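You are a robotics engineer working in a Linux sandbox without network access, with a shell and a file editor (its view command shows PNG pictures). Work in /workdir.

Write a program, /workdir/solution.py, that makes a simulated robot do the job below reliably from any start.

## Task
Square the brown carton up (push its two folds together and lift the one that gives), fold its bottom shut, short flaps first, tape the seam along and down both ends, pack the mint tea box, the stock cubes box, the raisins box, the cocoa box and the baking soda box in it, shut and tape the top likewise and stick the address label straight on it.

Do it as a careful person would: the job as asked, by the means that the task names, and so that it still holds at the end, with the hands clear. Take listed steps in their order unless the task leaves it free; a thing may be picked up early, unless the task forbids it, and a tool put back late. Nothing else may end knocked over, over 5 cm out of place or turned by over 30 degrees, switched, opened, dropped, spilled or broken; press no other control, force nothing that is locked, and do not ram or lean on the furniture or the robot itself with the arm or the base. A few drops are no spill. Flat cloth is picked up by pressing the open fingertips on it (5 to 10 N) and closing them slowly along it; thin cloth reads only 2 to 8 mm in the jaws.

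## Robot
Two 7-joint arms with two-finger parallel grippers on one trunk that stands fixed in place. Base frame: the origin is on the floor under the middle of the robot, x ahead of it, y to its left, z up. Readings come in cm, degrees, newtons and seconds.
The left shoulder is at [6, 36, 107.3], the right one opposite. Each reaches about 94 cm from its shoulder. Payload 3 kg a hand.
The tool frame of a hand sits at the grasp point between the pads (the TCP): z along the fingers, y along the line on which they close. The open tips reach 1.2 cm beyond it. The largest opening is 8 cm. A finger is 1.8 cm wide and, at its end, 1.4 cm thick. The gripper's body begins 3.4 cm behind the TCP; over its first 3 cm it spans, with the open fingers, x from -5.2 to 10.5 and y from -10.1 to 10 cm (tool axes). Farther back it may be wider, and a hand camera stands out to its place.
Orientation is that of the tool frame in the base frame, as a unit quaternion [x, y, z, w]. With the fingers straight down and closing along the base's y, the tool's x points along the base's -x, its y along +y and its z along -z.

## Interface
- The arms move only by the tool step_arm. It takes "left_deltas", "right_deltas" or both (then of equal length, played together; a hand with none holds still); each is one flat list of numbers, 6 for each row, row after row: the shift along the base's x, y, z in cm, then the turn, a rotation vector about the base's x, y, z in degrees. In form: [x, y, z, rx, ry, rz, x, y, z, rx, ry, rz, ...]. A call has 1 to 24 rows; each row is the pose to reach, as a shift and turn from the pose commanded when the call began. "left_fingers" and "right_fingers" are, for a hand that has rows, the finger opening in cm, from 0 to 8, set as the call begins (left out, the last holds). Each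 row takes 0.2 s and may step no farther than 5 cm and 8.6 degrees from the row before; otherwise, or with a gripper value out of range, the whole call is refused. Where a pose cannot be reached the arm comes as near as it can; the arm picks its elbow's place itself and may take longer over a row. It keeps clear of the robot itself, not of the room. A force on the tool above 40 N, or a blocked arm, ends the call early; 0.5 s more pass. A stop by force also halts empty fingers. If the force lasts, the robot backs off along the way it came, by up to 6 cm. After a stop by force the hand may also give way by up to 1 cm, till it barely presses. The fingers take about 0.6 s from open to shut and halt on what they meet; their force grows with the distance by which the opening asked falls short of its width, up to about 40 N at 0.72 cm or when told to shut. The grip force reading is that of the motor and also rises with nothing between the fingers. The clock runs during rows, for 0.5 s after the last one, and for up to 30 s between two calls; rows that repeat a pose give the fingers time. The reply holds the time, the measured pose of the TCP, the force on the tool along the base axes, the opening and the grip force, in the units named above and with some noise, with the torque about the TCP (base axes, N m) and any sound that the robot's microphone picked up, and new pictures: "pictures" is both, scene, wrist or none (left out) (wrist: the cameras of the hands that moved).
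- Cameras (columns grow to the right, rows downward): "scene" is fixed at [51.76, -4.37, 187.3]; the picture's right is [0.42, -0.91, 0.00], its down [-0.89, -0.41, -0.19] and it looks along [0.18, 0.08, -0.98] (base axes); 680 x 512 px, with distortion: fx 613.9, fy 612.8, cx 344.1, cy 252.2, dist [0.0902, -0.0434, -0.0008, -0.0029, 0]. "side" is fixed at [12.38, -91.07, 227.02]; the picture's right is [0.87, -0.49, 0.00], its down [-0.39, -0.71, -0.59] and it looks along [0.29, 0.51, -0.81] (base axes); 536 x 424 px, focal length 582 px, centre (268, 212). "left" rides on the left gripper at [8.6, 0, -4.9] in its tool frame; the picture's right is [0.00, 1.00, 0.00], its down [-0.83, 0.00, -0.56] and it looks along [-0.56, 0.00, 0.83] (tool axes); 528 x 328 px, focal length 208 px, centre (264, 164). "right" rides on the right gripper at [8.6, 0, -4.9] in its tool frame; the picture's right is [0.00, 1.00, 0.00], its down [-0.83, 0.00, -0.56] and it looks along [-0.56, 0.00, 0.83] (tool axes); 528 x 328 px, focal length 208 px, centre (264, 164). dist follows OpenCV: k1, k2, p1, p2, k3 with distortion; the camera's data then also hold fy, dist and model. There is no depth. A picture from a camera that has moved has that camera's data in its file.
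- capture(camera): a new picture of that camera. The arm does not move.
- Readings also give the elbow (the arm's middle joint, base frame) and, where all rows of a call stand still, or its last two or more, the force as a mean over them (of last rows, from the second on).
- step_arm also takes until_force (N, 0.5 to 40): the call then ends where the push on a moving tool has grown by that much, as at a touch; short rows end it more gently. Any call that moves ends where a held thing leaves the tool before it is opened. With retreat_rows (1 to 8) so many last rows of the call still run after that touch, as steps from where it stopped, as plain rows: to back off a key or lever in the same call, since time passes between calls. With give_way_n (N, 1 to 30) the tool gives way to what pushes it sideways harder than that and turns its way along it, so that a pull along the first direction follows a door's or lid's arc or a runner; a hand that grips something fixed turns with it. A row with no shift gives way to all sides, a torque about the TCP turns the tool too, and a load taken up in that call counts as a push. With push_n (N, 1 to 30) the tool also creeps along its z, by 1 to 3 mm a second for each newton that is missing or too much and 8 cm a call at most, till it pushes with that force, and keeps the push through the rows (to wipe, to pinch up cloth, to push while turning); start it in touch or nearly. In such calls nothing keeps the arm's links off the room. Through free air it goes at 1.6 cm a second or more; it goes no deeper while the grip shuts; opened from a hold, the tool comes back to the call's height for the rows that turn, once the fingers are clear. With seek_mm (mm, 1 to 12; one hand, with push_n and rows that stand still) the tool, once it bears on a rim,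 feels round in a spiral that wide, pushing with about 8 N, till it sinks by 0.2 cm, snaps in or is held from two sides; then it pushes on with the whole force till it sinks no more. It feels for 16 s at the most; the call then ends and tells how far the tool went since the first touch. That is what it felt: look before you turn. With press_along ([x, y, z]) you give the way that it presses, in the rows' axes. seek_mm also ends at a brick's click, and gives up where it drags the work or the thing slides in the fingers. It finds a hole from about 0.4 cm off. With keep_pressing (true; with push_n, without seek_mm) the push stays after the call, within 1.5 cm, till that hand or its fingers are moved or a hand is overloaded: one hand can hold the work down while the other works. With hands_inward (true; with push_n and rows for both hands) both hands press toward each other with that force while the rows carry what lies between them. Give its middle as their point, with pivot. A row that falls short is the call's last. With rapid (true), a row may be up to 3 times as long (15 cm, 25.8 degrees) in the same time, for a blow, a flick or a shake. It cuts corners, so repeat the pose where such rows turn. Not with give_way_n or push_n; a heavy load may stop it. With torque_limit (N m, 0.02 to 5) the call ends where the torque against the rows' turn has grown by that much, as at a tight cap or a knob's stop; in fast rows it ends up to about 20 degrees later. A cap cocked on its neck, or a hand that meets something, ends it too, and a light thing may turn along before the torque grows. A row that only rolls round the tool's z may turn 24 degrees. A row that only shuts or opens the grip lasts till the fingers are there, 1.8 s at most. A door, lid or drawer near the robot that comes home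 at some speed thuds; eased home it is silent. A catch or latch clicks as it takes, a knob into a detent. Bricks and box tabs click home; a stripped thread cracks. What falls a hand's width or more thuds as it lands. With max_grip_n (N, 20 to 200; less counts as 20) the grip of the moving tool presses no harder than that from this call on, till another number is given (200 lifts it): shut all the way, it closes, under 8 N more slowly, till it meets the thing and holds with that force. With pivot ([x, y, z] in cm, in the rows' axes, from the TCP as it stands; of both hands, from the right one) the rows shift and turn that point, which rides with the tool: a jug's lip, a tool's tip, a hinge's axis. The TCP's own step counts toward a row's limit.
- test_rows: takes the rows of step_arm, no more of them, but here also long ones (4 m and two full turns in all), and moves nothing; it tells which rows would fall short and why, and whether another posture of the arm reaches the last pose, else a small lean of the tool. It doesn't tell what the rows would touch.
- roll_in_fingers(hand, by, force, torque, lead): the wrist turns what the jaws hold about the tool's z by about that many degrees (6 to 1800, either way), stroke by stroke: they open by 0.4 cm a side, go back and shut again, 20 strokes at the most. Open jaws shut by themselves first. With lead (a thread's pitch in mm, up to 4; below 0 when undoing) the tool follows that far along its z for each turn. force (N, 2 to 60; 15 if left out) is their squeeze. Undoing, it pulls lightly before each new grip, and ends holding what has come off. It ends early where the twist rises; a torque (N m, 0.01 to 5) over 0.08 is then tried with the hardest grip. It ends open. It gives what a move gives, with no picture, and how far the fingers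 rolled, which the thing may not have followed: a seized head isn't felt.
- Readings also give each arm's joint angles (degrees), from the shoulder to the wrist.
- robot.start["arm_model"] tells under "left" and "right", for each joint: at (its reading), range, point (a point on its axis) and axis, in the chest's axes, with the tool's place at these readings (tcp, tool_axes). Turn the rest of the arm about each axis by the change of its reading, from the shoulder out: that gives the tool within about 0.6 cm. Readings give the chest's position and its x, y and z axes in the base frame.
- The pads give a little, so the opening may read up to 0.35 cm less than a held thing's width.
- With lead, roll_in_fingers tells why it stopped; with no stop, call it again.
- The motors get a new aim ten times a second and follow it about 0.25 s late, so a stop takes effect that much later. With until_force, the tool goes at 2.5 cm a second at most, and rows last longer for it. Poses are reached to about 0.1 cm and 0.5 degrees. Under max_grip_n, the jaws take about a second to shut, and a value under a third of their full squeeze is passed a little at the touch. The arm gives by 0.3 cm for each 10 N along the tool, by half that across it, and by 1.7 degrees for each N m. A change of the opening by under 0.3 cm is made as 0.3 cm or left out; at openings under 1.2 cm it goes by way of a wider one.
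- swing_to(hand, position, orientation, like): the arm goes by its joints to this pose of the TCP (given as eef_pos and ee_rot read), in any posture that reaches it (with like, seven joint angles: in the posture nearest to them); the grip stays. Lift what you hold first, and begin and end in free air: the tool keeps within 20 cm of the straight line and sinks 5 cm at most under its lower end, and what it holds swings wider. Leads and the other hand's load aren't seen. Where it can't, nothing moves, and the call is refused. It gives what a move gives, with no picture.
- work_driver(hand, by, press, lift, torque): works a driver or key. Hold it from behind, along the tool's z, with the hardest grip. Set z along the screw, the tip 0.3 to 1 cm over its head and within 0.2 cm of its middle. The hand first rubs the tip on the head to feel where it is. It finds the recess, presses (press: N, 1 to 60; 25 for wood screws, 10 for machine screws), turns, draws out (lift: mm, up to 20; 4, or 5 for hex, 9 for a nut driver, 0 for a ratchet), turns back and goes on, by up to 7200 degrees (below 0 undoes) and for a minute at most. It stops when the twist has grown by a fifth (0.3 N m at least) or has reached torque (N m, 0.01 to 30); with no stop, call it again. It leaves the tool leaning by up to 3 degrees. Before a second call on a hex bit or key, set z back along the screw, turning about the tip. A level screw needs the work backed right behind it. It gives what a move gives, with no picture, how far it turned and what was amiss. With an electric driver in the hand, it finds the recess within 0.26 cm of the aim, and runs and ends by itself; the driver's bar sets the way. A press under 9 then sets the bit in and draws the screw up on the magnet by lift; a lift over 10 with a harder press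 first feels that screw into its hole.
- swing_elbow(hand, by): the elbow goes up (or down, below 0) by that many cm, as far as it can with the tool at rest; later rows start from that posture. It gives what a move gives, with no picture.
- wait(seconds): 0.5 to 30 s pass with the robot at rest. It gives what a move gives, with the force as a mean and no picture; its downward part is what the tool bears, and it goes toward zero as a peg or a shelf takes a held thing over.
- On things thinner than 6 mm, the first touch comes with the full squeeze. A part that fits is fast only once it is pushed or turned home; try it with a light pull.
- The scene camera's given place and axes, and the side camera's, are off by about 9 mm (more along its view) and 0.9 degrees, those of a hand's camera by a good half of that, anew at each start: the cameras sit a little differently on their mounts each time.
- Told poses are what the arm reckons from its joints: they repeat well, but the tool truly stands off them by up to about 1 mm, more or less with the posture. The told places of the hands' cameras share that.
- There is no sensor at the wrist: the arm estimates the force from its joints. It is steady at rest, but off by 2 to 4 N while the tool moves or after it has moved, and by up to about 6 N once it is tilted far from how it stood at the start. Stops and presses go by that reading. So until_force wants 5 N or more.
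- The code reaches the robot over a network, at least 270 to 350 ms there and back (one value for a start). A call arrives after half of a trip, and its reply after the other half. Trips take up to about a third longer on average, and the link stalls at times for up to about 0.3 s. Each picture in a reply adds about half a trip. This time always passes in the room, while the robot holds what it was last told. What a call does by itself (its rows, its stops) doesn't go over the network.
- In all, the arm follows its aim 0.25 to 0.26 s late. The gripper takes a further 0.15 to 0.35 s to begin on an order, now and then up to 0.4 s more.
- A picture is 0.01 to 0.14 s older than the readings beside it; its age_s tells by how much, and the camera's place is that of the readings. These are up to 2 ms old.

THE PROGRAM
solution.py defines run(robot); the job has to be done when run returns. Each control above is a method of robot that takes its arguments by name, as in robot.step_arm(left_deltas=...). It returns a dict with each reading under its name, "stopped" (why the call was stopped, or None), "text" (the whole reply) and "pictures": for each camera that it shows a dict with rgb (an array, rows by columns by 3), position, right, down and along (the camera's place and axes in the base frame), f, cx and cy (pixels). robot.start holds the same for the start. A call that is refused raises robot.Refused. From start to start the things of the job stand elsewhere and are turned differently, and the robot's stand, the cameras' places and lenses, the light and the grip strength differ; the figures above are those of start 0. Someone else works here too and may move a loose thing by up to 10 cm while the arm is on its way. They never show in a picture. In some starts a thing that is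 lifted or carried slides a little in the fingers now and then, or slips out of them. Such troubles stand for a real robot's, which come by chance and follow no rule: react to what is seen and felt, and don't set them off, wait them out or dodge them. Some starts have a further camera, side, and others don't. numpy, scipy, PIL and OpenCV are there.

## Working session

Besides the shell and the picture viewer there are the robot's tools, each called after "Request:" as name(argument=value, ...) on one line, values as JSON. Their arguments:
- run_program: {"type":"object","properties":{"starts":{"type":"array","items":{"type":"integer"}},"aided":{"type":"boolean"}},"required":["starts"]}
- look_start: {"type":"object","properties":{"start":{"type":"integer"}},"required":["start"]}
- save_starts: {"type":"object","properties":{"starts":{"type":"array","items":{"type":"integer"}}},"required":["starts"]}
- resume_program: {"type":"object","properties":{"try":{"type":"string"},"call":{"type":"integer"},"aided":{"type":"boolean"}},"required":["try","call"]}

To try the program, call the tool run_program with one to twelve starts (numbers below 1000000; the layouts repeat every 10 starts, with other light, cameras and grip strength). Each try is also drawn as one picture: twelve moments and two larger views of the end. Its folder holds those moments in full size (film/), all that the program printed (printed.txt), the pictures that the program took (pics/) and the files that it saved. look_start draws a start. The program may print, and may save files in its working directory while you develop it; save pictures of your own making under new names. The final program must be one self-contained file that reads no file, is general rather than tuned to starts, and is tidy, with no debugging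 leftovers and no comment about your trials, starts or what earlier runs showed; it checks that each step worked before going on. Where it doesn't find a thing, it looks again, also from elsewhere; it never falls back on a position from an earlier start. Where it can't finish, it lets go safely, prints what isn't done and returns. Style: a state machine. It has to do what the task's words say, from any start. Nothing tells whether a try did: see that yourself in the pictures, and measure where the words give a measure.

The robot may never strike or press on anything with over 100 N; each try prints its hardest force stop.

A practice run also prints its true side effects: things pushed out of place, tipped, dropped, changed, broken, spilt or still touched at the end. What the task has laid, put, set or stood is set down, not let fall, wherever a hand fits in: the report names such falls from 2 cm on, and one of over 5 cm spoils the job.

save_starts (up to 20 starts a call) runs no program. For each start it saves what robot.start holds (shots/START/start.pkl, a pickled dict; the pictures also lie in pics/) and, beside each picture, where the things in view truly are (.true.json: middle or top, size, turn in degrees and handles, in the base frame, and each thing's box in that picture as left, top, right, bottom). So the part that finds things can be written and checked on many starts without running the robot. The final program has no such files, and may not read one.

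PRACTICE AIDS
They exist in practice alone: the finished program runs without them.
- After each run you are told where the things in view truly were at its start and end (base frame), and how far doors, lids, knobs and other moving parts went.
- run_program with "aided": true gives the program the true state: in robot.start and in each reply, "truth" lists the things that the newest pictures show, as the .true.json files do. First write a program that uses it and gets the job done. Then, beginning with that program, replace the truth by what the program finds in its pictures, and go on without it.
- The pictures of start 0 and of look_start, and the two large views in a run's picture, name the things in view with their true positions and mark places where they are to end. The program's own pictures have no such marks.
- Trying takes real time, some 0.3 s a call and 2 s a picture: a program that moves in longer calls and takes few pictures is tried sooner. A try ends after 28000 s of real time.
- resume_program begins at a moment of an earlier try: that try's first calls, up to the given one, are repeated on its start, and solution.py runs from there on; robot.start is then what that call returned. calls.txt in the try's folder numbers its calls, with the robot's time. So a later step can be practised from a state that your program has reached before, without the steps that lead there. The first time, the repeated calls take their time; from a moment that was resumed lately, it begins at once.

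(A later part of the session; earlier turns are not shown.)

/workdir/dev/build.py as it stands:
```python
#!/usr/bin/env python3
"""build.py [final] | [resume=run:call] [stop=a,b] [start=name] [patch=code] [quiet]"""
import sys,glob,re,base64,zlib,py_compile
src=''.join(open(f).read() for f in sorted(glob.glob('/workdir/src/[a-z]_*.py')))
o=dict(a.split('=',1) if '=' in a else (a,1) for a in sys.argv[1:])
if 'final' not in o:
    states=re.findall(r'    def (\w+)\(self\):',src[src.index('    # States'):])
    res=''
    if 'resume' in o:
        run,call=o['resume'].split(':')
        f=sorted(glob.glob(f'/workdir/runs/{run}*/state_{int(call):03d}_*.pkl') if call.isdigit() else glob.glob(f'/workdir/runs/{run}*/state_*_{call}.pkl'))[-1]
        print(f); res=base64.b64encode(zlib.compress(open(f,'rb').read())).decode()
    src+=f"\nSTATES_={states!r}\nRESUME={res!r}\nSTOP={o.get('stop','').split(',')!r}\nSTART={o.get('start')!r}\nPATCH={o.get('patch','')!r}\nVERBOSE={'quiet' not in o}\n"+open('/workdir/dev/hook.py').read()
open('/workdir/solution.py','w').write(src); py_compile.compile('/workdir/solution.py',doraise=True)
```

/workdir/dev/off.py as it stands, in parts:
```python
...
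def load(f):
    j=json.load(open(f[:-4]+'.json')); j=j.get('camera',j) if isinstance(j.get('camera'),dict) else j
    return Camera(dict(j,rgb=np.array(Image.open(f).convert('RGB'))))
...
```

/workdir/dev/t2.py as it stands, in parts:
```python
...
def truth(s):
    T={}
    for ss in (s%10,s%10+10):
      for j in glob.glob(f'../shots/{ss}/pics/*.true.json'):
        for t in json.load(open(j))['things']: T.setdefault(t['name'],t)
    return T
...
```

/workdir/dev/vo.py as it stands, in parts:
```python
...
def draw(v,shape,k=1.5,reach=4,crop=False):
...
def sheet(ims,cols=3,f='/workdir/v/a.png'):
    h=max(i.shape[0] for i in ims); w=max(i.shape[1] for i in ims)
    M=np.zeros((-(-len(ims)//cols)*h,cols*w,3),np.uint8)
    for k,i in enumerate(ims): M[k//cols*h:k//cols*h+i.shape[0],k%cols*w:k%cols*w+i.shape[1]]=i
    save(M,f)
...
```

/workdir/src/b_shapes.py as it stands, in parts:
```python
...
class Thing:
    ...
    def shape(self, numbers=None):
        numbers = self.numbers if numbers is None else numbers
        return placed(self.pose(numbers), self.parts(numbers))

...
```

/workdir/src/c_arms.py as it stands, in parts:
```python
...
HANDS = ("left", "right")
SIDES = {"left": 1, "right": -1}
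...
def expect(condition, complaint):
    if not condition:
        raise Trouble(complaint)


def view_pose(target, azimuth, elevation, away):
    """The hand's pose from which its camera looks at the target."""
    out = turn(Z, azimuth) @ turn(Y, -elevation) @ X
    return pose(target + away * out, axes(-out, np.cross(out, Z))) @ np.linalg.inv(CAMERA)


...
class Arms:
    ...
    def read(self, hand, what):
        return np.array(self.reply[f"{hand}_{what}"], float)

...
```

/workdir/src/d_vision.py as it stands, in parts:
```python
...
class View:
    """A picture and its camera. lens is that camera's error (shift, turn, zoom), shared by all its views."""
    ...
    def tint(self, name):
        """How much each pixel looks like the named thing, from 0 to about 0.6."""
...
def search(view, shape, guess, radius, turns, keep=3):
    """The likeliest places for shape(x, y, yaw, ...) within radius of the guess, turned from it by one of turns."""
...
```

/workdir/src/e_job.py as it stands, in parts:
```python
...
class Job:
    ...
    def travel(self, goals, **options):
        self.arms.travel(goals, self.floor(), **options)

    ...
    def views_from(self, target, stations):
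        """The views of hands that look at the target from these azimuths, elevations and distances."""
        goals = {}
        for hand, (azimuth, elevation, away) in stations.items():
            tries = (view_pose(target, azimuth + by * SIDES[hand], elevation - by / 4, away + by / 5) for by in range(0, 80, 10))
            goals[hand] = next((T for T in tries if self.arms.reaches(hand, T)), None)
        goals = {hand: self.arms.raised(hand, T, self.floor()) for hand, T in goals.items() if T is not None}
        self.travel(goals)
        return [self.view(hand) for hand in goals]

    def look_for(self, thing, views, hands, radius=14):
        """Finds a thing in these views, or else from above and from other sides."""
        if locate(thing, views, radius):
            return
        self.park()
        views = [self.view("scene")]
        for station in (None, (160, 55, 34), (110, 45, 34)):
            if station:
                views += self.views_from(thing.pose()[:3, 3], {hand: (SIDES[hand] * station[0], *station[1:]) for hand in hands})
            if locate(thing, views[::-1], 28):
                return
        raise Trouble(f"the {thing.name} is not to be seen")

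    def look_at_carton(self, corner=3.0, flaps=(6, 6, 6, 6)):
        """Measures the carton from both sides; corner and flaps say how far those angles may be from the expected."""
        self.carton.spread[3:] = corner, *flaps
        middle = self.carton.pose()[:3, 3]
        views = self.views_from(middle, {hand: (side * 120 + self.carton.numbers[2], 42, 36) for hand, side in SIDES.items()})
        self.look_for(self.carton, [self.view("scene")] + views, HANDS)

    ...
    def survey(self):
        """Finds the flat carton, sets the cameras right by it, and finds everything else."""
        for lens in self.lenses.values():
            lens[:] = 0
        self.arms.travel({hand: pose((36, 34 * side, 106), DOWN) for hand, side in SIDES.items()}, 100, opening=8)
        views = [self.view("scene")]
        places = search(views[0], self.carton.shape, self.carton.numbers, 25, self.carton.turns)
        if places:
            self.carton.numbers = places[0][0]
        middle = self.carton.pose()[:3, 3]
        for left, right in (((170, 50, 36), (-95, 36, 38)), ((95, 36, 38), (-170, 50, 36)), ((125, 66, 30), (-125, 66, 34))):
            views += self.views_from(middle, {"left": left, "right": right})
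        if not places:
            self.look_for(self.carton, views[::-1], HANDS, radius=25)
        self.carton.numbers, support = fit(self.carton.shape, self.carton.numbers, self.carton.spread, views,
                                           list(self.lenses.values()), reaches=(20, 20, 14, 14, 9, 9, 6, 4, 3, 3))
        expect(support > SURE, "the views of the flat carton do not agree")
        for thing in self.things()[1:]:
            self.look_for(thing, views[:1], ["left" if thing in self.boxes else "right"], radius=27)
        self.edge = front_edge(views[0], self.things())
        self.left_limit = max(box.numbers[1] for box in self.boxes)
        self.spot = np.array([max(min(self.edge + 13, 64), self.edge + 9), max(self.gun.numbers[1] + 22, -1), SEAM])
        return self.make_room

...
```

Request:
run_program(starts=[1], aided=true)

```text
start 1: the program ran to its end; ended at 16 s after 9 calls; force stops 0; side effects: none; picture: runs/038_start1/film.png
truly, at the start (base frame, cm): brown carton middle [71.0, 15.5, 74.2], turned -90.0 degrees; mint tea box middle [83.2, 30.3, 76.0], turned 168.0 degrees; brown carton inside top [66.5, 15.5, 81.8], turned -90.0 degrees; stock cubes box middle [59.7, 45.1, 75.3], turned 111.0 degrees; raisins box middle [69.4, 36.4, 75.6], turned 167.0 degrees; cocoa box middle [82.6, 39.1, 76.0], turned 175.0 degrees; baking soda box middle [89.3, 21.3, 75.5], turned -49.0 degrees; address label middle [74.1, -33.5, 81.5], turned -95.0 degrees; brown carton back bottom flap middle [62.1, 0.5, 75.1], turned to 0.0 degrees (shut 90.0, open 0.0); green tape gun middle [70.5, -17.2, 76.9], turned -7.0 degrees; brown carton left bottom flap middle [62.5, 19.0, 74.8], turned to 0.0 degrees (shut 90.0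, open 0.0); brown carton back wall middle [71.0, 0.5, 75.1], turned to 178.0 degrees (shut 90.0, open 0.0); brown carton front bottom flap middle [62.1, 15.5, 74.2], turned to 0.0 degrees (shut 90.0, open 0.0); brown carton left wall middle [71.0, 19.0, 74.8], turned to 2.0 degrees (shut 90.0, open 0.0); label feeder middle [76.7, -33.7, 77.7], turned -95.0 degrees; brown carton back top flap middle [79.9, 0.5, 75.1], turned to 0.0 degrees (shut 90.0, open 0.0)
truly, at the end (base frame, cm): brown carton middle [71.0, 15.5, 74.2], turned -90.0 degrees; mint tea box middle [83.2, 30.3, 76.0], turned 168.0 degrees; brown carton inside top [66.5, 15.5, 81.8], turned -90.0 degrees; stock cubes box middle [59.7, 45.1, 75.3], turned 111.0 degrees; raisins box middle [69.4, 36.4, 75.6], turned 167.0 degrees; cocoa box middle [82.6, 39.1, 76.0], turned 175.0 degrees; baking soda box middle [89.3, 21.3, 75.5], turned -49.0 degrees; address label middle [74.1, -33.5, 81.5], turned -95.0 degrees; brown carton left wall middle [71.0, 19.0, 74.8], turned to 2.0 degrees (shut 90.0, open 0.0); brown carton left bottom flap middle [62.5, 19.0, 74.8], turned to 0.0 degrees (shut 90.0, open 0.0); brown carton front bottom flap middle [62.1, 15.5, 74.2], turned to 0.0 degrees (shut 90.0, open 0.0); brown carton left top flap middle [79.5, 19.0, 74.8], turned to 0.0 degrees (shut 90.0, open 0.0); brown carton back bottom flap middle [62.1, 0.5, 75.1], turned to 0.0 degrees (shut 90.0, open 0.0); brown carton front top flap middle [79.9, 15.5, 74.2], turned to 0.0 degrees (shut 90.0, open 0.0); brown carton back wall middle [71.0, 0.5, 75.1], turned to 178.0 degrees (shut 90.0, open 0.0); brown carton back top flap middle [79.9, 0.5, 75.1], turned to 0.0 degrees (shut 90.0, open 0.0)
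truly, parts that move: brown carton back bottom flap turns from 90 (shut) to 0 (open) degrees: 0 at the start, 0 to 0 on the way, 0 at the end; brown carton left bottom flap turns from 90 (shut) to 0 (open) degrees: 0 at the start, 0 to 0 on the way, 0 at the end; brown carton back wall turns from 90 (shut) to 0 (open) degrees: 178 at the start, 178 to 178 on the way, 178 at the end; brown carton front bottom flap turns from 90 (shut) to 0 (open) degrees: 0 at the start, 0 to 0 on the way, 0 at the end; brown carton left wall turns from 90 (shut) to 0 (open) degrees: 2 at the start, 2 to 2 on the way, 2 at the end; brown carton back top flap turns from 90 (shut) to 0 (open) degrees: 0 at the start, 0 to 0 on the way, 0 at the end; brown carton right wall turns from 90 (shut) to 0 (open) degrees: 2 at the start, 2 to 2 on the way, 2 at the end; brown carton right bottom flap turns from 90 (shut) to 0 (open) degrees: -0 at the start, -0 to -0 on the way, -0 at the end
survey #9 t=16 [70.   8.5  0.   2.   0.   0.   0.   0. ]
  File "solution.py", line 1114, in state
    return method(self)
  File "solution.py", line 892, in survey
    views += self.views_from(middle, {"left": left, "right": right})
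             ~~~~~~~~~~~~~~~^^^^^^^^^^^^^^^^^^^^^^^^^^^^^^^^^^^^^^^^
  File "solution.py", line 757, in views_from
    self.travel(goals)
    ~~~~~~~~~~~^^^^^^^
  File "solution.py", line 745, in travel
    self.arms.travel(goals, self.floor(), **options)
    ~~~~~~~~~~~~~~~~^^^^^^^^^^^^^^^^^^^^^^^^^^^^^^^^
  File "solution.py", line 412, in travel
    expect(not stop or "reach" in stop, f"a move ended early: {stop}")
    ~~~~~~^^^^^^^^^^^^^^^^^^^^^^^^^^^^^^^^^^^^^^^^^^^^^^^^^^^^^^^^^^^^
  File "solution.py", line 252, in expect
    raise Trouble(complaint)
<run_path>.Trouble: a move ended early: stopped in row 6 (left hand): the arm was blocked (arm near the other arm); the commanded pose is now the measured one
```

```bash
cd /workdir; cat > dev/ed.py <<'E'
import glob
def ed(old,new,count=1):
    hits=[f for f in glob.glob('/workdir/src/*.py') if old in open(f).read()]
    assert len(hits)==1,(hits,old[:60])
    s=open(hits[0]).read(); assert count==0 or s.count(old)==count,(s.count(old),old[:60])
    open(hits[0],'w').write(s.replace(old,new))
def between(a,b,new):
    hits=[f for f in glob.glob('/workdir/src/*.py') if a in open(f).read()]
    assert len(hits)==1,(hits,a)
    s=open(hits[0]).read(); i=s.index(a); j=s.index(b,i+1) if b else len(s)
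    open(hits[0],'w').write(s[:i]+new+s[j:])
E
cd dev; python3 - <<'E'
from ed import *
ed("""        for left, right in (((170, 50, 36), (-95, 36, 38)), ((95, 36, 38), (-170, 50, 36)), ((125, 66, 30), (-125, 66, 34))):
            views += self.views_from(middle, {"left": left, "right": right})
""","""        near, beside, above = (165, 50, 36), (100, 36, 40), (135, 68, 30)
        for stations in ((near, beside), (beside, near), (beside, above), (above, beside)):
            views += self.views_from(middle, dict(zip(HANDS, stations)))
""")
ed("view_pose(target, azimuth + by * SIDES[hand], elevation - by / 4, away + by / 5)","view_pose(target, SIDES[hand] * (azimuth + by), elevation - by / 4, away + by / 5)")
ed("{hand: (SIDES[hand] * station[0], *station[1:]) for hand in hands}","{hand: station for hand in hands}")
ed("{hand: (side * 120 + self.carton.numbers[2], 42, 36) for","{hand: (120 + side * self.carton.numbers[2], 42, 36) for")
ed("from these azimuths, elevations and distances","from these azimuths (each to its own side), elevations and distances")
ed("""        expect(not stop or "reach" in stop, f"a move ended early: {stop}")
        for hand, goal in goals.items():
            if stop or hand not in ways:
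""","""        expect(not stop or re.search("reach|near", stop), f"a move ended early: {stop}")
        if stop and len(goals) > 1:
            for hand in sorted(goals, key=lambda hand: -SIDES[hand] * goals[hand][1, 3]):
                self.travel({hand: goals[hand]}, floor, opening, like, **options)
            return
        for hand, goal in goals.items():
            if stop or hand not in ways:
""")
E
./build.py; cut -c1-330 ../runs/038_start1/log.txt; cat ../runs/038_start1/calls.txt
```

```text
== survey
#1 step_arm left_fingers=8.0 right_fingers=8.0 t=2.5 |l n=9 p=[ 36.1  34.  106. ] F=[ 1.   0.7 -0.1] M=[-0.1, 0.09, 0.01] o=8.0 q=[-2, -46, 6, 161, 4, 66, 0] |r n=9 p=[ 36.  -34.  105.9] F=[-0.6  0.8 -2.1] M=[-0.1, 0.12, -0.03] o=8.0 q=[10, -46, -6, 161, -5, 65, 8] 
#2 capture camera=scene
#3 step_arm  t=6.7 |l n=12 p=[56.1 10.9 98.2] F=[-0.2  0.1 -0.3] M=[0.05, -0.14, -0.01] o=8.0 q=[4, 6, 22, 126, -6, 42, 21] |r n=12 p=[ 68.2 -12.4  95.2] F=[ 0.3  0.3 -0.4] M=[-0.05, 0.05, -0.13] o=8.0 q=[25, 25, -8, 105, 30, 47, -88] 
#4 capture camera=left
#5 capture camera=right
#6 step_arm  t=11.0 |l n=12 p=[68.2 29.4 95.3] F=[0.3 0.5 1.3] M=[-0.04, 0.13, -0.02] o=8.0 q=[-22, 22, 26, 111, 14, 47, -93] |r n=12 p=[56.2  6.  98.1] F=[-1.3 -0.1 -1. ] M=[0.12, -0.1, 0.0] o=8.0 q=[62, 23, -24, 105, 8, 50, 26] 
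#7 capture camera=left
#8 capture camera=right
#9 step_arm  t=15.5 |l n=8 p=[67.7 16.6 95.6] F=[ 0.5 -1.  -0.7] M=[0.12, 0.03, 0.11] o=8.0 q=[-34, 48, 66, 96, -46, 72, -18] |r n=8 p=[61.4  4.3 98.7] F=[ 1.3 -2.2 -1. ] M=[0.04, 0.25, -0.15] o=8.0 q=[53, 31, -20, 89, 8, 64, -2] stops so far: 1 ; stopped in row 6 (left hand): the arm was blocked (arm near the other arm); the co
!! a move ended early: stopped in row 6 (left hand): the arm was blocked (arm near the other arm); the commanded pose is now the measured one
   carton [70.   8.5  0.   2.   0.   0.   0.   0. ] {'lbf': 0, 'bw': 178, 'bbf': 0, 'fbf': 0, 'btf': 0, 'lw': 2, 'rw': 2, 'rbf': 0, 'rtf': 0, 'ltf': 0, 'ftf': 0} cpu 0.3
1 2.5 s step_arm
2 2.8 s capture
3 6.7 s step_arm
4 7.0 s capture
5 7.5 s capture
6 11.0 s step_arm
7 11.3 s capture
8 11.9 s capture
9 15.5 s step_arm
```

Request:
run_program(starts=[1], aided=true)

```text
start 1: the program ran to its end; ended at 239 s after 105 calls; force stops 0; side effects: none; picture: runs/039_start1/film.png
truly, at the start (base frame, cm): brown carton middle [71.0, 15.5, 74.2], turned -90.0 degrees; mint tea box middle [83.2, 30.3, 76.0], turned 168.0 degrees; brown carton inside top [66.5, 15.5, 81.8], turned -90.0 degrees; stock cubes box middle [59.7, 45.1, 75.3], turned 111.0 degrees; raisins box middle [69.4, 36.4, 75.6], turned 167.0 degrees; cocoa box middle [82.6, 39.1, 76.0], turned 175.0 degrees; baking soda box middle [89.3, 21.3, 75.5], turned -49.0 degrees; address label middle [74.1, -33.5, 81.5], turned -95.0 degrees; brown carton back bottom flap middle [62.1, 0.5, 75.1], turned to 0.0 degrees (shut 90.0, open 0.0); green tape gun middle [70.5, -17.2, 76.9], turned -7.0 degrees; brown carton left bottom flap middle [62.5, 19.0, 74.8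], turned to 0.0 degrees (shut 90.0, open 0.0); brown carton back wall middle [71.0, 0.5, 75.1], turned to 178.0 degrees (shut 90.0, open 0.0); brown carton front bottom flap middle [62.1, 15.5, 74.2], turned to 0.0 degrees (shut 90.0, open 0.0); brown carton left wall middle [71.0, 19.0, 74.8], turned to 2.0 degrees (shut 90.0, open 0.0); label feeder middle [76.7, -33.7, 77.7], turned -95.0 degrees; brown carton back top flap middle [79.9, 0.5, 75.1], turned to 0.0 degrees (shut 90.0, open 0.0)
truly, at the end (base frame, cm): brown carton middle [67.0, 11.2, 86.6], turned 163.0 degrees; mint tea box middle [73.2, 42.3, 76.0], turned 0.0 degrees; brown carton inside top [64.8, 3.8, 91.1], turned 163.0 degrees; stock cubes box middle [59.7, 45.1, 75.3], turned 111.0 degrees; raisins box middle [57.2, 36.6, 75.6], turned 180.0 degrees; cocoa box middle [82.6, 39.1, 76.0], turned 175.0 degrees; baking soda box middle [89.3, 21.3, 75.5], turned -49.0 degrees; address label middle [74.1, -33.5, 81.5], turned -95.0 degrees; brown carton back bottom flap middle [63.1, -0.6, 94.1], turned to 50.9 degrees (shut 90.0, open 0.0); brown carton front bottom flap middle [66.1, 8.3, 94.1], turned to 51.3 degrees (shut 90.0, open 0.0); brown carton right bottom flap middle [57.6, 5.9, 91.3], turned to 90.4 degrees (shut 90.0, open 0.0); brown carton back wall middle [62.3, -3.5, 86.6], turned to 91.2 degrees (shut 90.0, open 0.0); brown carton right wall middle [53.9, 7.1, 86.6], turned to 88.8 degrees (shut 90.0, open 0.0); brown carton left bottom flap middle [71.7, 1.8, 91.1], turned to 93.7 degrees (shut 90.0, open 0.0); brown carton back top flap middle [62.3, -3.4, 77.8], turned to 1.5 degrees (shut 90.0, open 0.0); brown carton front top flap middle [67.0, 11.1, 77.8], turned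 to 0.6 degrees (shut 90.0, open 0.0)
truly, parts that move: brown carton back bottom flap turns from 90 (shut) to 0 (open) degrees: 0 at the start, -2.3 to 88.4 on the way, 50.9 at the end; brown carton left bottom flap turns from 90 (shut) to 0 (open) degrees: 0 at the start, 0 to 155.2 on the way, 93.7 at the end; brown carton back wall turns from 90 (shut) to 0 (open) degrees: 178 at the start, 45 to 178 on the way, 91.2 at the end; brown carton front bottom flap turns from 90 (shut) to 0 (open) degrees: 0 at the start, -0.7 to 88.9 on the way, 51.3 at the end; brown carton left wall turns from 90 (shut) to 0 (open) degrees: 2 at the start, 2 to 135 on the way, 88.8 at the end; brown carton back top flap turns from 90 (shut) to 0 (open) degrees: 0 at the start, 0 to 1.5 on the way, 1.5 at the end; brown carton right bottom flap turns from 90 (shut) to 0 (open) degrees: -0 at the start, -0 to 150.1 on the way, 90.4 at the end; brown carton right wall turns from 90 (shut) to 0 (open) degrees: 2 at the start, 2 to 135 on the way, 88.8 at the end
survey #14 t=18 [70.9  7.9 -0.   2.   0.  -0.   0.   0. ]
make_room #38 t=80 [70.9  7.9 -0.   2.   0.  -0.   0.   0. ]
slide_flat #48 t=94 [66.  11.9  0.1  2.   0.  -0.   0.   0. ]
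make_room #48 t=94 [66.  11.9  0.1  2.   0.  -0.   0.   0. ]
slide_flat #48 t=94 [66.  11.9  0.1  2.   0.  -0.   0.   0. ]
square_up #64 t=146 [66.2  6.4  0.8 92.5 -2.4 -0.3  2.2  2. ]
stand_up #81 t=182 [ 64.8   3.9 -17.   85.6   0.5   1.9  -0.1  -0.2]
fold_short_flaps #95 t=217 [ 64.5   4.1 -16.9  89.3  -0.1  96.1  -1.3  93. ]
fold_long_flaps #105 t=238 [ 64.6   4.  -16.9  89.1  52.5  96.1  53.3  93. ]
```

```bash
cd /workdir; cat > dev/lg.sh <<'E'
#!/bin/bash
# lg.sh run [from-state] : compact log
sed -n "/== ${2:-}/,\$p" /workdir/runs/$1*/log.txt | grep -v " capture " | sed -E 's/ M=\[[^]]*\]//g; s/step_arm //; s/ +/ /g; s/\[ /[/g; s/left_fingers/lf/; s/right_fingers/rf/; s/stops so far: [0-9]+ ;//' | cut -c1-${3:-260}
E
chmod +x dev/lg.sh; dev/lg.sh 039 | sed -E 's/ q=\[[^]]*\]//g'
```

```text
== survey
#1 lf=8.0 rf=8.0 t=2.7 |l n=9 p=[36. 34. 106.] F=[0.5 1. 0.5] o=8.0 |r n=9 p=[36. -34. 106.] F=[-1.3 0.4 -2.4] o=8.0 
#3 t=6.5 |l n=12 p=[56.4 12.1 98.2] F=[0.4 0.3 -0.6] o=8.0 |r n=12 p=[66.1 -13.8 96.3] F=[-1.2 0.9 0.8] o=8.0 
#6 t=10.5 |l n=9 p=[66.1 30.8 96.4] F=[2.5 0.7 0.2] o=8.0 |r n=9 p=[56.3 4.8 98.2] F=[-1.7 0.2 -0.2] o=8.0 
#9 t=13.6 |l n=6 p=[66.1 30.8 96.4] F=[1.3 2.9 -0.4] o=8.0 |r n=6 p=[67.2 5.8 95.8] F=[0.2 -1.7 0.4] o=8.0 
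#12 t=17.6 |l n=6 p=[67.3 11.4 95.8] F=[0.9 -0.8 -0.3] o=8.0 |r n=6 p=[66.1 -13.6 96.4] F=[-0.1 -0.1 0. ] o=8.0 
 fit carton 9 views [70. 8.5 0. 2. 0. 0. 0. 0. ] -> [70.9 7.9 -0. 2. 0. -0. 0. 0. ] 0.93
 fit tape gun 1 views [66. -25. 0.] -> [66. -25. 0.] 0.00
 fit tape gun 1 views [61. -18. -5.] -> [61. -17.8 -6.5] 0.99
 fit tape gun 1 views [67. -28. 45.] -> [67. -27.7 45.4] 0.45
 fit tape gun 1 views [63. -10.5 -40. ] -> [62.6 -10.3 -40. ] 0.45
 fit label 1 views [66. -38. 0.] -> [66. -38. 0.] 0.00
 fit label 1 views [74. -33.5 0. ] -> [74. -33.4 -5.1] 0.96
 fit label 1 views [78.5 -33.5 -5. ] -> [77.4 -33.7 -5. ] 0.45
 fit label 1 views [69.5 -33.5 5. ] -> [67.8 -32.9 -3.6] 0.33
 fit mint tea 1 views [72. 30. 0.] -> [72. 30. 0.] 0.00
 fit mint tea 1 views [83. 30. 168.] -> [83. 30. 166.1] 0.77
 fit stock cubes 1 views [72. 30. 0.] -> [72. 30. 0.] 0.00
 fit stock cubes 1 views [59.5 45. 108. ] -> [59.7 44.8 111.8] 0.86
 fit stock cubes 1 views [79. 23. 0.] -> [79. 23.4 0.6] 0.48
 fit stock cubes 1 views [61. 21.5 96. ] -> [60.6 22. 91.6] 0.52
 fit raisins 1 views [72. 30. 0.] -> [72. 30. 0.] 0.00
 fit raisins 1 views [69. 36.5 0. ] -> [69.3 36.2 -6.5] 0.68
 fit cocoa 1 views [72. 30. 0.] -> [72. 30. 0.] 0.00
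 fit cocoa 1 views [82.5 39. 0. ] -> [82.4 38.9 -4.2] 0.96
 fit cocoa 1 views [99. 13. 84.] -> [99.2 13.3 83.9] 0.29
 fit cocoa 1 views [78. 38.5 12. ] -> [78. 38.5 12. ] 0.00
 fit baking soda 1 views [72. 30. 0.] -> [72. 30. 0.] 0.00
 fit baking soda 1 views [89. 21. 132.] -> [89. 21.2 131.8] 1.00
 fit baking soda 1 views [84.5 19.5 24. ] -> [84.5 19.5 24. ] 0.00
 carton [70.9 7.9 -0. 2. 0. -0. 0. 0. ] {'lbf': 0, 'fbf': 0, 'bbf': 0, 'bw': 178, 'lw': 2, 'btf': 0, 'rbf': 0, 'rw': 2, 'ltf': 0, 'ftf': 0} cpu 1.8
== make_room
#15 lf=8.0 t=26.6 |l n=10 p=[82.8 29.4 85.3] F=[0.3 1.2 -0.5] o=8.0 
 fit mint tea 1 views [83. 30. 166.1] -> [82.9 30. 168.3] 0.52
 fit mint tea 1 views [82.5 30.5 166.1] -> [82.9 30. 168.4] 0.52
 fit mint tea 1 views [91. 22. 286.1] -> [91. 22. 286.1] 0.00
 fit mint tea 1 views [71.5 26.5 238.1] -> [71.5 26.5 238.1] 0.00
#17 t=28.9 |l n=3 p=[82.8 29.4 80.3] F=[1.2 -0.4 0.8] o=8.0 
#18 until_force=10 t=30.9 |l n=5 p=[82.7 29.4 77.3] F=[0.6 0.1 2.2] o=8.0 
#19 lf=0.0 t=33.0 |l n=4 p=[82.7 29.4 77.3] F=[1.2 -0.1 1.6] o=6.85 
#20 t=34.4 |l n=3 p=[82.7 29.4 82.2] F=[0.9 -0.6 -0.7] o=6.85 
#21 t=40.2 |l n=24 p=[75. 40.8 88.6] F=[1.2 -0.1 0. ] o=6.85 
#22 t=42.4 |l n=7 p=[73.2 43.4 81.3] F=[0. 1.3 0.3] o=6.85 
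#23 t=43.7 |l n=2 p=[73.3 43.4 78.7] F=[1.1 1.7 -1.8] o=6.85 
#24 until_force=7 t=46.6 |l n=12 p=[73.2 43.3 77.3] F=[1.9 1.2 1.9] o=6.85 stopped in row 10 (left hand): the force on the tool changed by as much as was asked; the commanded pose now lies on the row's line, as far along as the t
#25 lf=8.0 t=48.6 |l n=4 p=[73.2 43.3 77.3] F=[1.8 1.2 1.4] o=8.0 
#26 t=50.3 |l n=3 p=[73.2 43.3 82.3] F=[0.5 0. -1. ] o=8.0 
#27 lf=8.0 t=59.0 |l n=24 p=[69.9 37.3 85.5] F=[1.3 1.6 0.8] o=8.0 
#28 lf=8.0 t=61.6 |l n=5 p=[69.3 36.3 84.7] F=[0.3 1.4 -0.1] o=8.0 
 fit raisins 1 views [69.3 36.2 -6.5] -> [69.2 36.7 -12.3] 0.44
 fit raisins 1 views [68.8 36.2 -6.5] -> [69.2 36.7 -12.3] 0.44
 fit raisins 1 views [78.8 22.7 101.5] -> [78.8 22.7 101.5] 0.00
 fit raisins 1 views [56.8 25.2 77.5] -> [56.8 25.2 77.5] 0.00
#30 t=63.7 |l n=3 p=[69.3 36.9 79.7] F=[1.7 1.2 1.4] o=8.0 
#31 until_force=10 t=65.8 |l n=5 p=[69.3 36.8 76.7] F=[0.7 0.7 1.5] o=8.0 
#32 lf=0.0 t=67.9 |l n=4 p=[69.3 36.8 76.7] F=[0.6 1.1 1.4] o=6.76 
#33 t=69.3 |l n=3 p=[69.2 36.8 81.7] F=[0.8 -1.1 -0.8] o=6.76 
#34 t=71.8 |l n=7 p=[57.3 36.9 80.7] F=[1.7 1. -0.9] o=6.76 
#35 t=73.0 |l n=2 p=[57.3 37. 78.2] F=[1.6 1.7 0.8] o=6.76 
#36 until_force=7 t=76.1 |l n=12 p=[57.4 36.9 76.7] F=[1.5 1.4 0.4] o=6.76 stopped in row 11 (left hand): the force on the tool changed by as much as was asked; the commanded pose now lies on the row's line, as far along as t
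#37 lf=8.0 t=78.2 |l n=4 p=[57.3 36.9 76.7] F=[0.9 0.9 0.2] o=7.98 
#38 t=79.7 |l n=3 p=[57.3 37. 81.7] F=[1. 0.8 -0.3] o=7.98 
 carton [70.9 7.9 -0. 2. 0. -0. 0. 0. ] {'lbf': 0, 'fbf': 0, 'bbf': 0, 'bw': 178, 'lw': 2, 'btf': 0, 'rbf': 0, 'rw': 2, 'ltf': 0, 'ftf': 0} cpu 6.6
== slide_flat
#39 lf=0.0 rf=0.0 t=83.2 |l n=8 p=[68.8 19.5 84. ] F=[-0.1 -0.3 0.9] o=0.0 |r n=8 p=[68.8 -3.5 84.2] F=[-2.1 0.4 -0.7] o=0.0 
 fit carton 1 views [70.9 7.9 -0. 2. 0. -0. 0. 0. ] -> [70.8 7.9 -0. 2. 0. -0. 0. 0. ] 0.67
#41 t=85.5 |l n=4 p=[68.8 19.4 77.4] F=[0.8 1. 1.6] o=0.0 |r n=4 p=[68.9 -3.5 77.7] F=[-1.9 0. -0.2] o=0.0 
#42 t=87.5 |l n=5 p=[68.8 19.5 76.3] F=[-1. 2.3 4.2] o=0.0 |r n=5 p=[68.8 -3.6 76.4] F=[-2.5 -1.6 4.3] o=0.0 
#43 t=89.9 |l n=8 p=[64. 23.5 76.3] F=[3. -0.2 4.5] o=0.0 |r n=8 p=[64. 0.5 76.5] F=[0. -4.1 4.3] o=0.0 
#44 t=91.1 |l n=2 p=[63.9 23.5 82.1] F=[1. 1.8 0.8] o=0.0 |r n=2 p=[64. 0.5 82.3] F=[-2.5 0.3 -1.5] o=0.0 
#45 t=94.1 |l n=7 p=[57.3 27. 95.9] F=[1.8 0.7 -0.2] o=0.0 |r n=7 p=[57.4 -2.9 96. ] F=[-1. 1.2 -2. ] o=0.0 
 fit carton 3 views [66. 12. 0. 2. 0. -0. 0. 0.] -> [66. 11.9 0.1 2. 0. -0. 0. 0. ] 0.91
 carton [66. 11.9 0.1 2. 0. -0. 0. 0. ] {'lbf': 0, 'fbf': 0, 'bbf': 0, 'bw': 178, 'lw': 2, 'btf': 0, 'rbf': 0, 'rw': 2, 'ltf': 0, 'ftf': 0} cpu 0.4
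== make_room
 carton [66. 11.9 0.1 2. 0. -0. 0. 0. ] {'lbf': 0, 'fbf': 0, 'bbf': 0, 'bw': 178, 'lw': 2, 'btf': 0, 'rbf': 0, 'rw': 2, 'ltf': 0, 'ftf': 0} cpu 0.3
== slide_flat
 carton [66. 11.9 0.1 2. 0. -0. 0. 0. ] {'lbf': 0, 'fbf': 0, 'bbf': 0, 'bw': 178, 'lw': 2, 'btf': 0, 'rbf': 0, 'rw': 2, 'ltf': 0, 'ftf': 0} cpu 0.0
== square_up
#49 lf=4.0 rf=0.0 t=100.8 |l n=19 p=[65.9 32.5 83.2] F=[0.6 1.9 0.7] o=3.99 |r n=19 p=[66. -9.1 83.4] F=[-0.6 0. -1. ] o=0.0 
 fit carton 1 views [66. 11.9 0.1 2. 0. -0. 0. 0. ] -> [66. 12. 0.1 2. 0. -0. 0. 0. ] 0.94
#51 t=102.9 |l n=4 p=[66. 32.5 75.3] F=[1.8 -0.2 1.7] o=3.99 |r n=4 p=[66. -9.1 75.3] F=[-1.3 0.5 2. ] o=0.0 
#52 t=104.6 |l n=4 p=[65.9 31.3 75.3] F=[0.4 10.2 1. ] o=4.01 |r n=4 p=[66.1 -7.8 75.4] F=[0.1 -10.7 1.4] o=0.0 
#53 t=107.3 |l n=9 p=[66. 30.8 80.2] F=[-0.1 13.6 0.5] o=4.01 |r n=9 p=[66.1 -8. 75.2] F=[-0.7 -13.4 -0.5] o=0.0 
#54 t=113.0 |l n=24 p=[66.1 22.7 86.5] F=[1.3 13.3 5.2] o=3.99 |r n=24 p=[66.2 -8.3 86.2] F=[0.2 -5.8 2.9] o=0.0 
#55 t=116.9 |l n=15 p=[66. 15.2 88.8] F=[0. 4.4 -0.3] o=3.99 |r n=15 p=[66. -4.6 88.5] F=[-0.9 -2.8 -0.2] o=0.0 
#56 wait seconds=12 t=129.7 |l n=0 p=[66. 15.2 88.8] F=[0.1 4.1 -0.4] o=3.99 |r n=0 p=[66. -4.6 88.5] F=[-1. -2.6 -0.3] o=0.0 
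#57 t=135.4 |l n=24 p=[66. 20.3 78.8] F=[1.2 2.1 -0.1] o=3.99 |r n=24 p=[66. -4.8 88.7] F=[-1.5 -1.7 -0.8] o=0.0 
#58 t=137.6 |l n=7 p=[66. 20.8 76.2] F=[1.3 1. -2.1] o=3.99 |r n=7 p=[66. -2. 88.7] F=[-2. -3. -0.4] o=0.0 
#59 t=139.1 |r n=3 p=[66. -6. 89.7] F=[-0.6 0. -1. ] o=0.0 
#60 t=140.5 |l n=3 p=[65.9 22.8 80.2] F=[1.2 1.9 -1.1] o=3.99 
#61 t=145.7 |l n=22 p=[57.3 23.3 103.1] F=[0. -0.1 -0.5] o=3.99 |r n=22 p=[57.4 -6.5 103.2] F=[-2.4 1. -2.4] o=0.0 
 fit carton 3 views [66. 8.4 0.1 90. 0. -0. 0. 0. ] -> [66.2 6.4 0.8 92.5 -2.4 -0.3 2.2 2. ] 0.85
 carton [66.2 6.4 0.8 92.5 -2.4 -0.3 2.2 2. ] {'lbf': 0, 'fbf': 0, 'bbf': 0, 'bw': 88, 'lw': 92, 'btf': 0, 'rbf': 0, 'rw': 92, 'ltf': 0, 'ftf': 0, 'rtf': 0} cpu 0.4
== stand_up
#65 t=150.1 |l n=9 p=[36. 34. 105.9] F=[1.2 -0.3 1.1] o=3.99 
#66 rf=3.5 t=151.6 |r n=1 p=[57.4 -6.5 103.2] F=[-2.8 0.5 -0.2] o=3.51 
#67 swing_to hand=right t=155.7 |r n=0 p=[49.9 6.5 107.5] F=[-2.3 -0.7 -0.4] o=3.51 
#68 t=157.3 |r n=4 p=[49.9 6.5 89.5] F=[-1.5 0. -0.6] o=3.51 
 fit carton 1 views [66.2 6.4 0.8 92.5 -2.4 -0.3 2.2 2. ] -> [66.2 6.4 0.8 92.5 -2.4 -0.3 2.2 2. ] 0.98
#70 t=159.4 |r n=3 p=[56. 6.5 89.4] F=[-3.9 -0.2 0.5] o=3.51 
#71 rf=0.0 t=161.5 |r n=4 p=[56. 6.5 89.5] F=[-3.7 -0.5 0.6] o=0.34 
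#72 t=163.1 |r n=4 p=[56. 6.5 95.5] F=[-2.9 0. -1.7] o=0.32 
#73 t=167.7 |r n=18 p=[69.6 4.5 99.3] F=[-1.1 -0.3 -1.8] o=0.34 
#74 t=172.5 |r n=20 p=[62. -3.3 98.9] F=[-0.1 -1. -2.6] o=0.34 
#75 t=174.5 |r n=6 p=[62. -3.3 97. ] F=[-2.8 0.6 3.4] o=0.32 
#76 rf=3.5 t=176.5 |r n=4 p=[62. -3.3 96.9] F=[-2.3 1.1 -1. ] o=3.53 
#77 t=177.9 |r n=2 p=[62.1 -3.2 102.9] F=[-0.8 -1. -1. ] o=3.53 
#78 t=182.2 |l n=13 p=[60. 21. 108.] F=[2.2 0.7 0.4] o=3.99 |r n=13 p=[51.4 -7.6 108. ] F=[-0.4 -0.9 -0.2] o=3.53 
 fit carton 3 views [64. 4.2 -17. 92.5 0. 0. 0. 0. ] -> [64.8 3.9 -17. 85.6 0.5 1.9 -0.1 -0.2] 0.91
 carton [64.8 3.9 -17. 85.6 0.5 1.9 -0.1 -0.2] {'lbf': 0, 'fbf': 0, 'bbf': 0, 'bw': 94, 'lw': 86, 'btf': 0, 'rbf': 0, 'rw': 86, 'ltf': 0, 'ftf': 0, 'rtf': 0} cpu 0.5
== fold_short_flaps
#82 rf=8.0 lf=8.0 t=187.1 |l n=9 p=[46.5 9.5 101.7] F=[0.2 0.1 -0.2] o=8.0 |r n=9 p=[82. -1.4 104.8] F=[-0.7 0.1 -3.1] o=7.96 
 fit carton 1 views [64.8 3.9 -17. 85.6 0.5 1.9 -0.1 -0.2] -> [64.8 3.9 -17. 85.6 0.5 1.9 -0.1 -0.2] 0.82
#84 t=189.2 |l n=2 p=[46.5 9.4 96.7] F=[2.9 1.2 1.2] o=8.0 |r n=2 p=[82. -1.3 100. ] F=[-0.5 -1.2 -1.2] o=7.96 
#85 t=195.2 |l n=19 p=[51.8 7.8 88.1] F=[3.2 -0.1 2.1] o=8.0 |r n=19 p=[77.3 0.1 89.1] F=[-4.7 1.1 2. ] o=8.0 
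#86 wait seconds=8 t=204.1 |l n=0 p=[51.8 7.8 88.1] F=[3.4 -0.3 1.1] o=8.0 |r n=0 p=[77.4 0.1 89. ] F=[-4.1 0.9 1.4] o=8.0 
#87 t=206.9 |l n=8 p=[53.5 7.3 92.5] F=[1.3 -0.4 -2.2] o=8.0 |r n=8 p=[76.6 0.2 93.7] F=[-0.3 -0.6 0.1] o=7.96 
#88 t=208.4 |l n=2 p=[53.6 7.3 98.5] F=[0.5 1.4 1.1] o=8.0 |r n=2 p=[76.6 0.3 99.7] F=[-0.5 1.3 -2. ] o=7.96 
#89 t=210.9 |l n=8 p=[60.7 20.7 108. ] F=[1.3 1.2 0.5] o=8.0 
#90 t=212.1 |r n=2 p=[76.5 0.2 101. ] F=[-0.1 0.3 -0.6] o=7.96 right hand out of reach, approached as far as the arm can: row 1 (row 1: the arm is stretched; short by 2.9 cm and 0.0 degrees)
#91 swing_to hand=right t=216.1 |r n=0 p=[52.1 -7.8 108.3] F=[-1. 1.7 0.5] o=7.96 
#92 t=217.2 |r n=1 p=[52.1 -7.8 108. ] F=[-1.6 1.8 0.7] o=7.96 
 fit carton 3 views [64.8 3.9 -17. 85.6 0.5 95. -0.1 95. ] -> [64.5 4.1 -16.9 89.3 -0.1 96.1 -1.3 93. ] 0.91
 carton [64.5 4.1 -16.9 89.3 -0.1 96.1 -1.3 93. ] {'lbf': 94, 'fbf': -1, 'bbf': -1, 'bw': 91, 'lw': 89, 'btf': 0, 'rbf': 91, 'rw': 89, 'ltf': 0, 'ftf': 1, 'rtf': 0} cpu 2.5
== fold_long_flaps
#96 rf=6.0 lf=6.0 t=221.1 |l n=7 p=[68. 16. 103.5] F=[1.1 2.1 1.5] o=6.01 |r n=7 p=[60.9 -7.8 103.6] F=[0.3 0.3 1.6] o=5.96 
 fit carton 1 views [64.5 4.1 -16.9 89.3 -0.1 96.1 -1.3 93. ] -> [64.5 4.1 -16.9 89.3 -0.1 96.1 -1.3 93. ] 0.92
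#98 t=223.3 |l n=3 p=[68. 16. 96.6] F=[2.1 0.9 1.2] o=6.01 |r n=3 p=[60.9 -7.8 96.6] F=[-1. 1.1 2. ] o=5.96 
#99 t=227.0 |l n=14 p=[65.4 7.1 93.5] F=[3.1 4.2 4.8] o=6.01 |r n=14 p=[63.8 1.1 93.5] F=[-2.6 -4.2 7.8] o=5.94 
#100 wait seconds=5 t=232.8 |l n=0 p=[65.4 7.1 93.5] F=[2.9 4. 4.4] o=6.01 |r n=0 p=[63.8 1.1 93.5] F=[-2.3 -3.4 7.2] o=5.94 
#101 t=234.9 |l n=6 p=[66.7 11.6 102.2] F=[2. 0.4 0. ] o=6.01 |r n=6 p=[62.2 -3.5 102.2] F=[-0.3 2.1 0.4] o=5.96 
#102 t=237.7 |l n=6 p=[60.5 20.8 108. ] F=[2. -0.3 0.3] o=6.01 |r n=6 p=[52. -7.7 108. ] F=[0.1 -0.1 -0.4] o=5.96 
 fit carton 3 views [64.5 4.1 -16.9 89.3 52. 96.1 52. 93. ] -> [64.6 4. -16.9 89.1 52.5 96.1 53.3 93. ] 0.95
 carton [64.6 4. -16.9 89.1 52.5 96.1 53.3 93. ] {'lbf': 94, 'fbf': 51, 'bbf': 51, 'bw': 91, 'lw': 89, 'btf': 2, 'rbf': 90, 'rw': 89, 'ltf': 0, 'ftf': 1, 'rtf': 0} cpu 0.4
```

View /workdir/runs/039_start1/film.png

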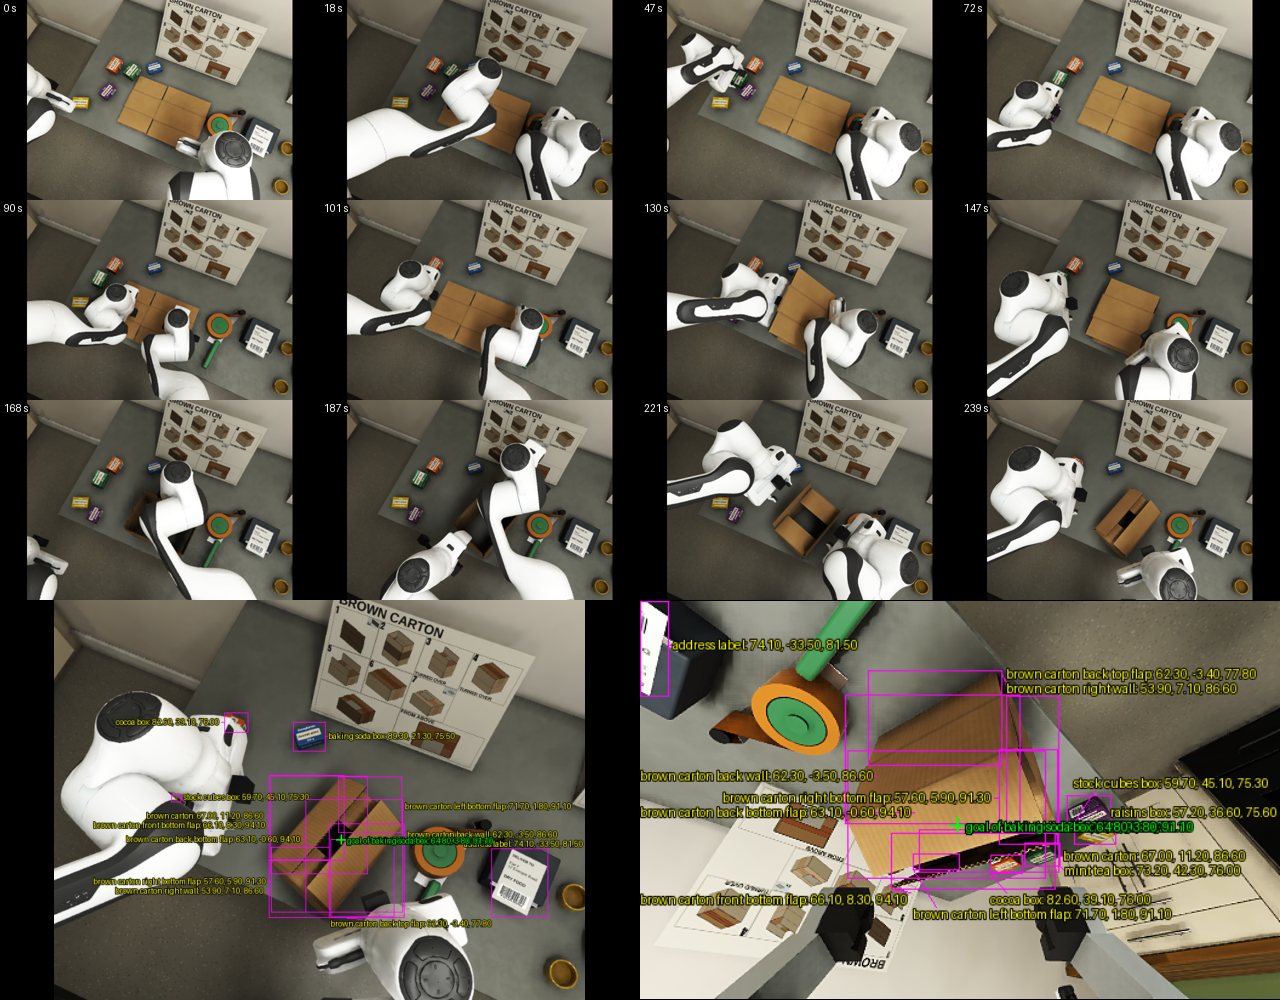

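```bash
cd /workdir/dev; cat >> vo.py <<'E'
def thawed(o):
    if isinstance(o, tuple) and len(o) == 3 and isinstance(o[0], str) and o[0] == "obj":
        t = object.__new__(globals()[o[1]]); t.__dict__.update({k: thawed(v) for k, v in o[2].items()}); return t
    if isinstance(o, list): return [thawed(v) for v in o]
    if isinstance(o, dict): return {k: thawed(v) for k, v in o.items()}
    return o
def getview(run,n):
    d=pickle.load(open(glob.glob(f'/workdir/runs/{run}*/view_{n:03d}.pkl')[0],'rb'))
    v=View(d['picture'],d['lens'],d['solids']); v.truth=d['truth']; v.job=thawed(d['job']); v.cam=d['camera']; return v
def getstate(run,name,k=-1): return thawed(pickle.load(open(sorted(glob.glob(f'/workdir/runs/{run}*/state_*_{name}.pkl'))[k],'rb'))[2])
E
cat > t5.py <<'E'
exec(open('/workdir/dev/vo.py').read())
ims=[]
for n,k in ((16,0),(29,2)):
    v=getview('039',n); b=v.job.boxes[k]; t=v.truth[b.name+' box']; print(v.lens*[1,1,1,1,1,1,100],t['centre'],t['yaw'])
    ims+= [draw(v,b.shape([*t['centre'][:2],t['yaw']]),k=1.5), cv2.resize(np.dstack([v.tint(b.name)*400]*3),None,fx=1.5,fy=1.5)]
sheet(ims,2)
E
python3 t5.py
```

```text
[ 0.19 -0.51 -1.08  0.1   0.41 -0.   -0.  ] [83.2, 30.3, 76.0] 168.0
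[ 0.19 -0.51 -1.08  0.1   0.41 -0.   -0.  ] [69.4, 36.4, 75.6] 167.0
```

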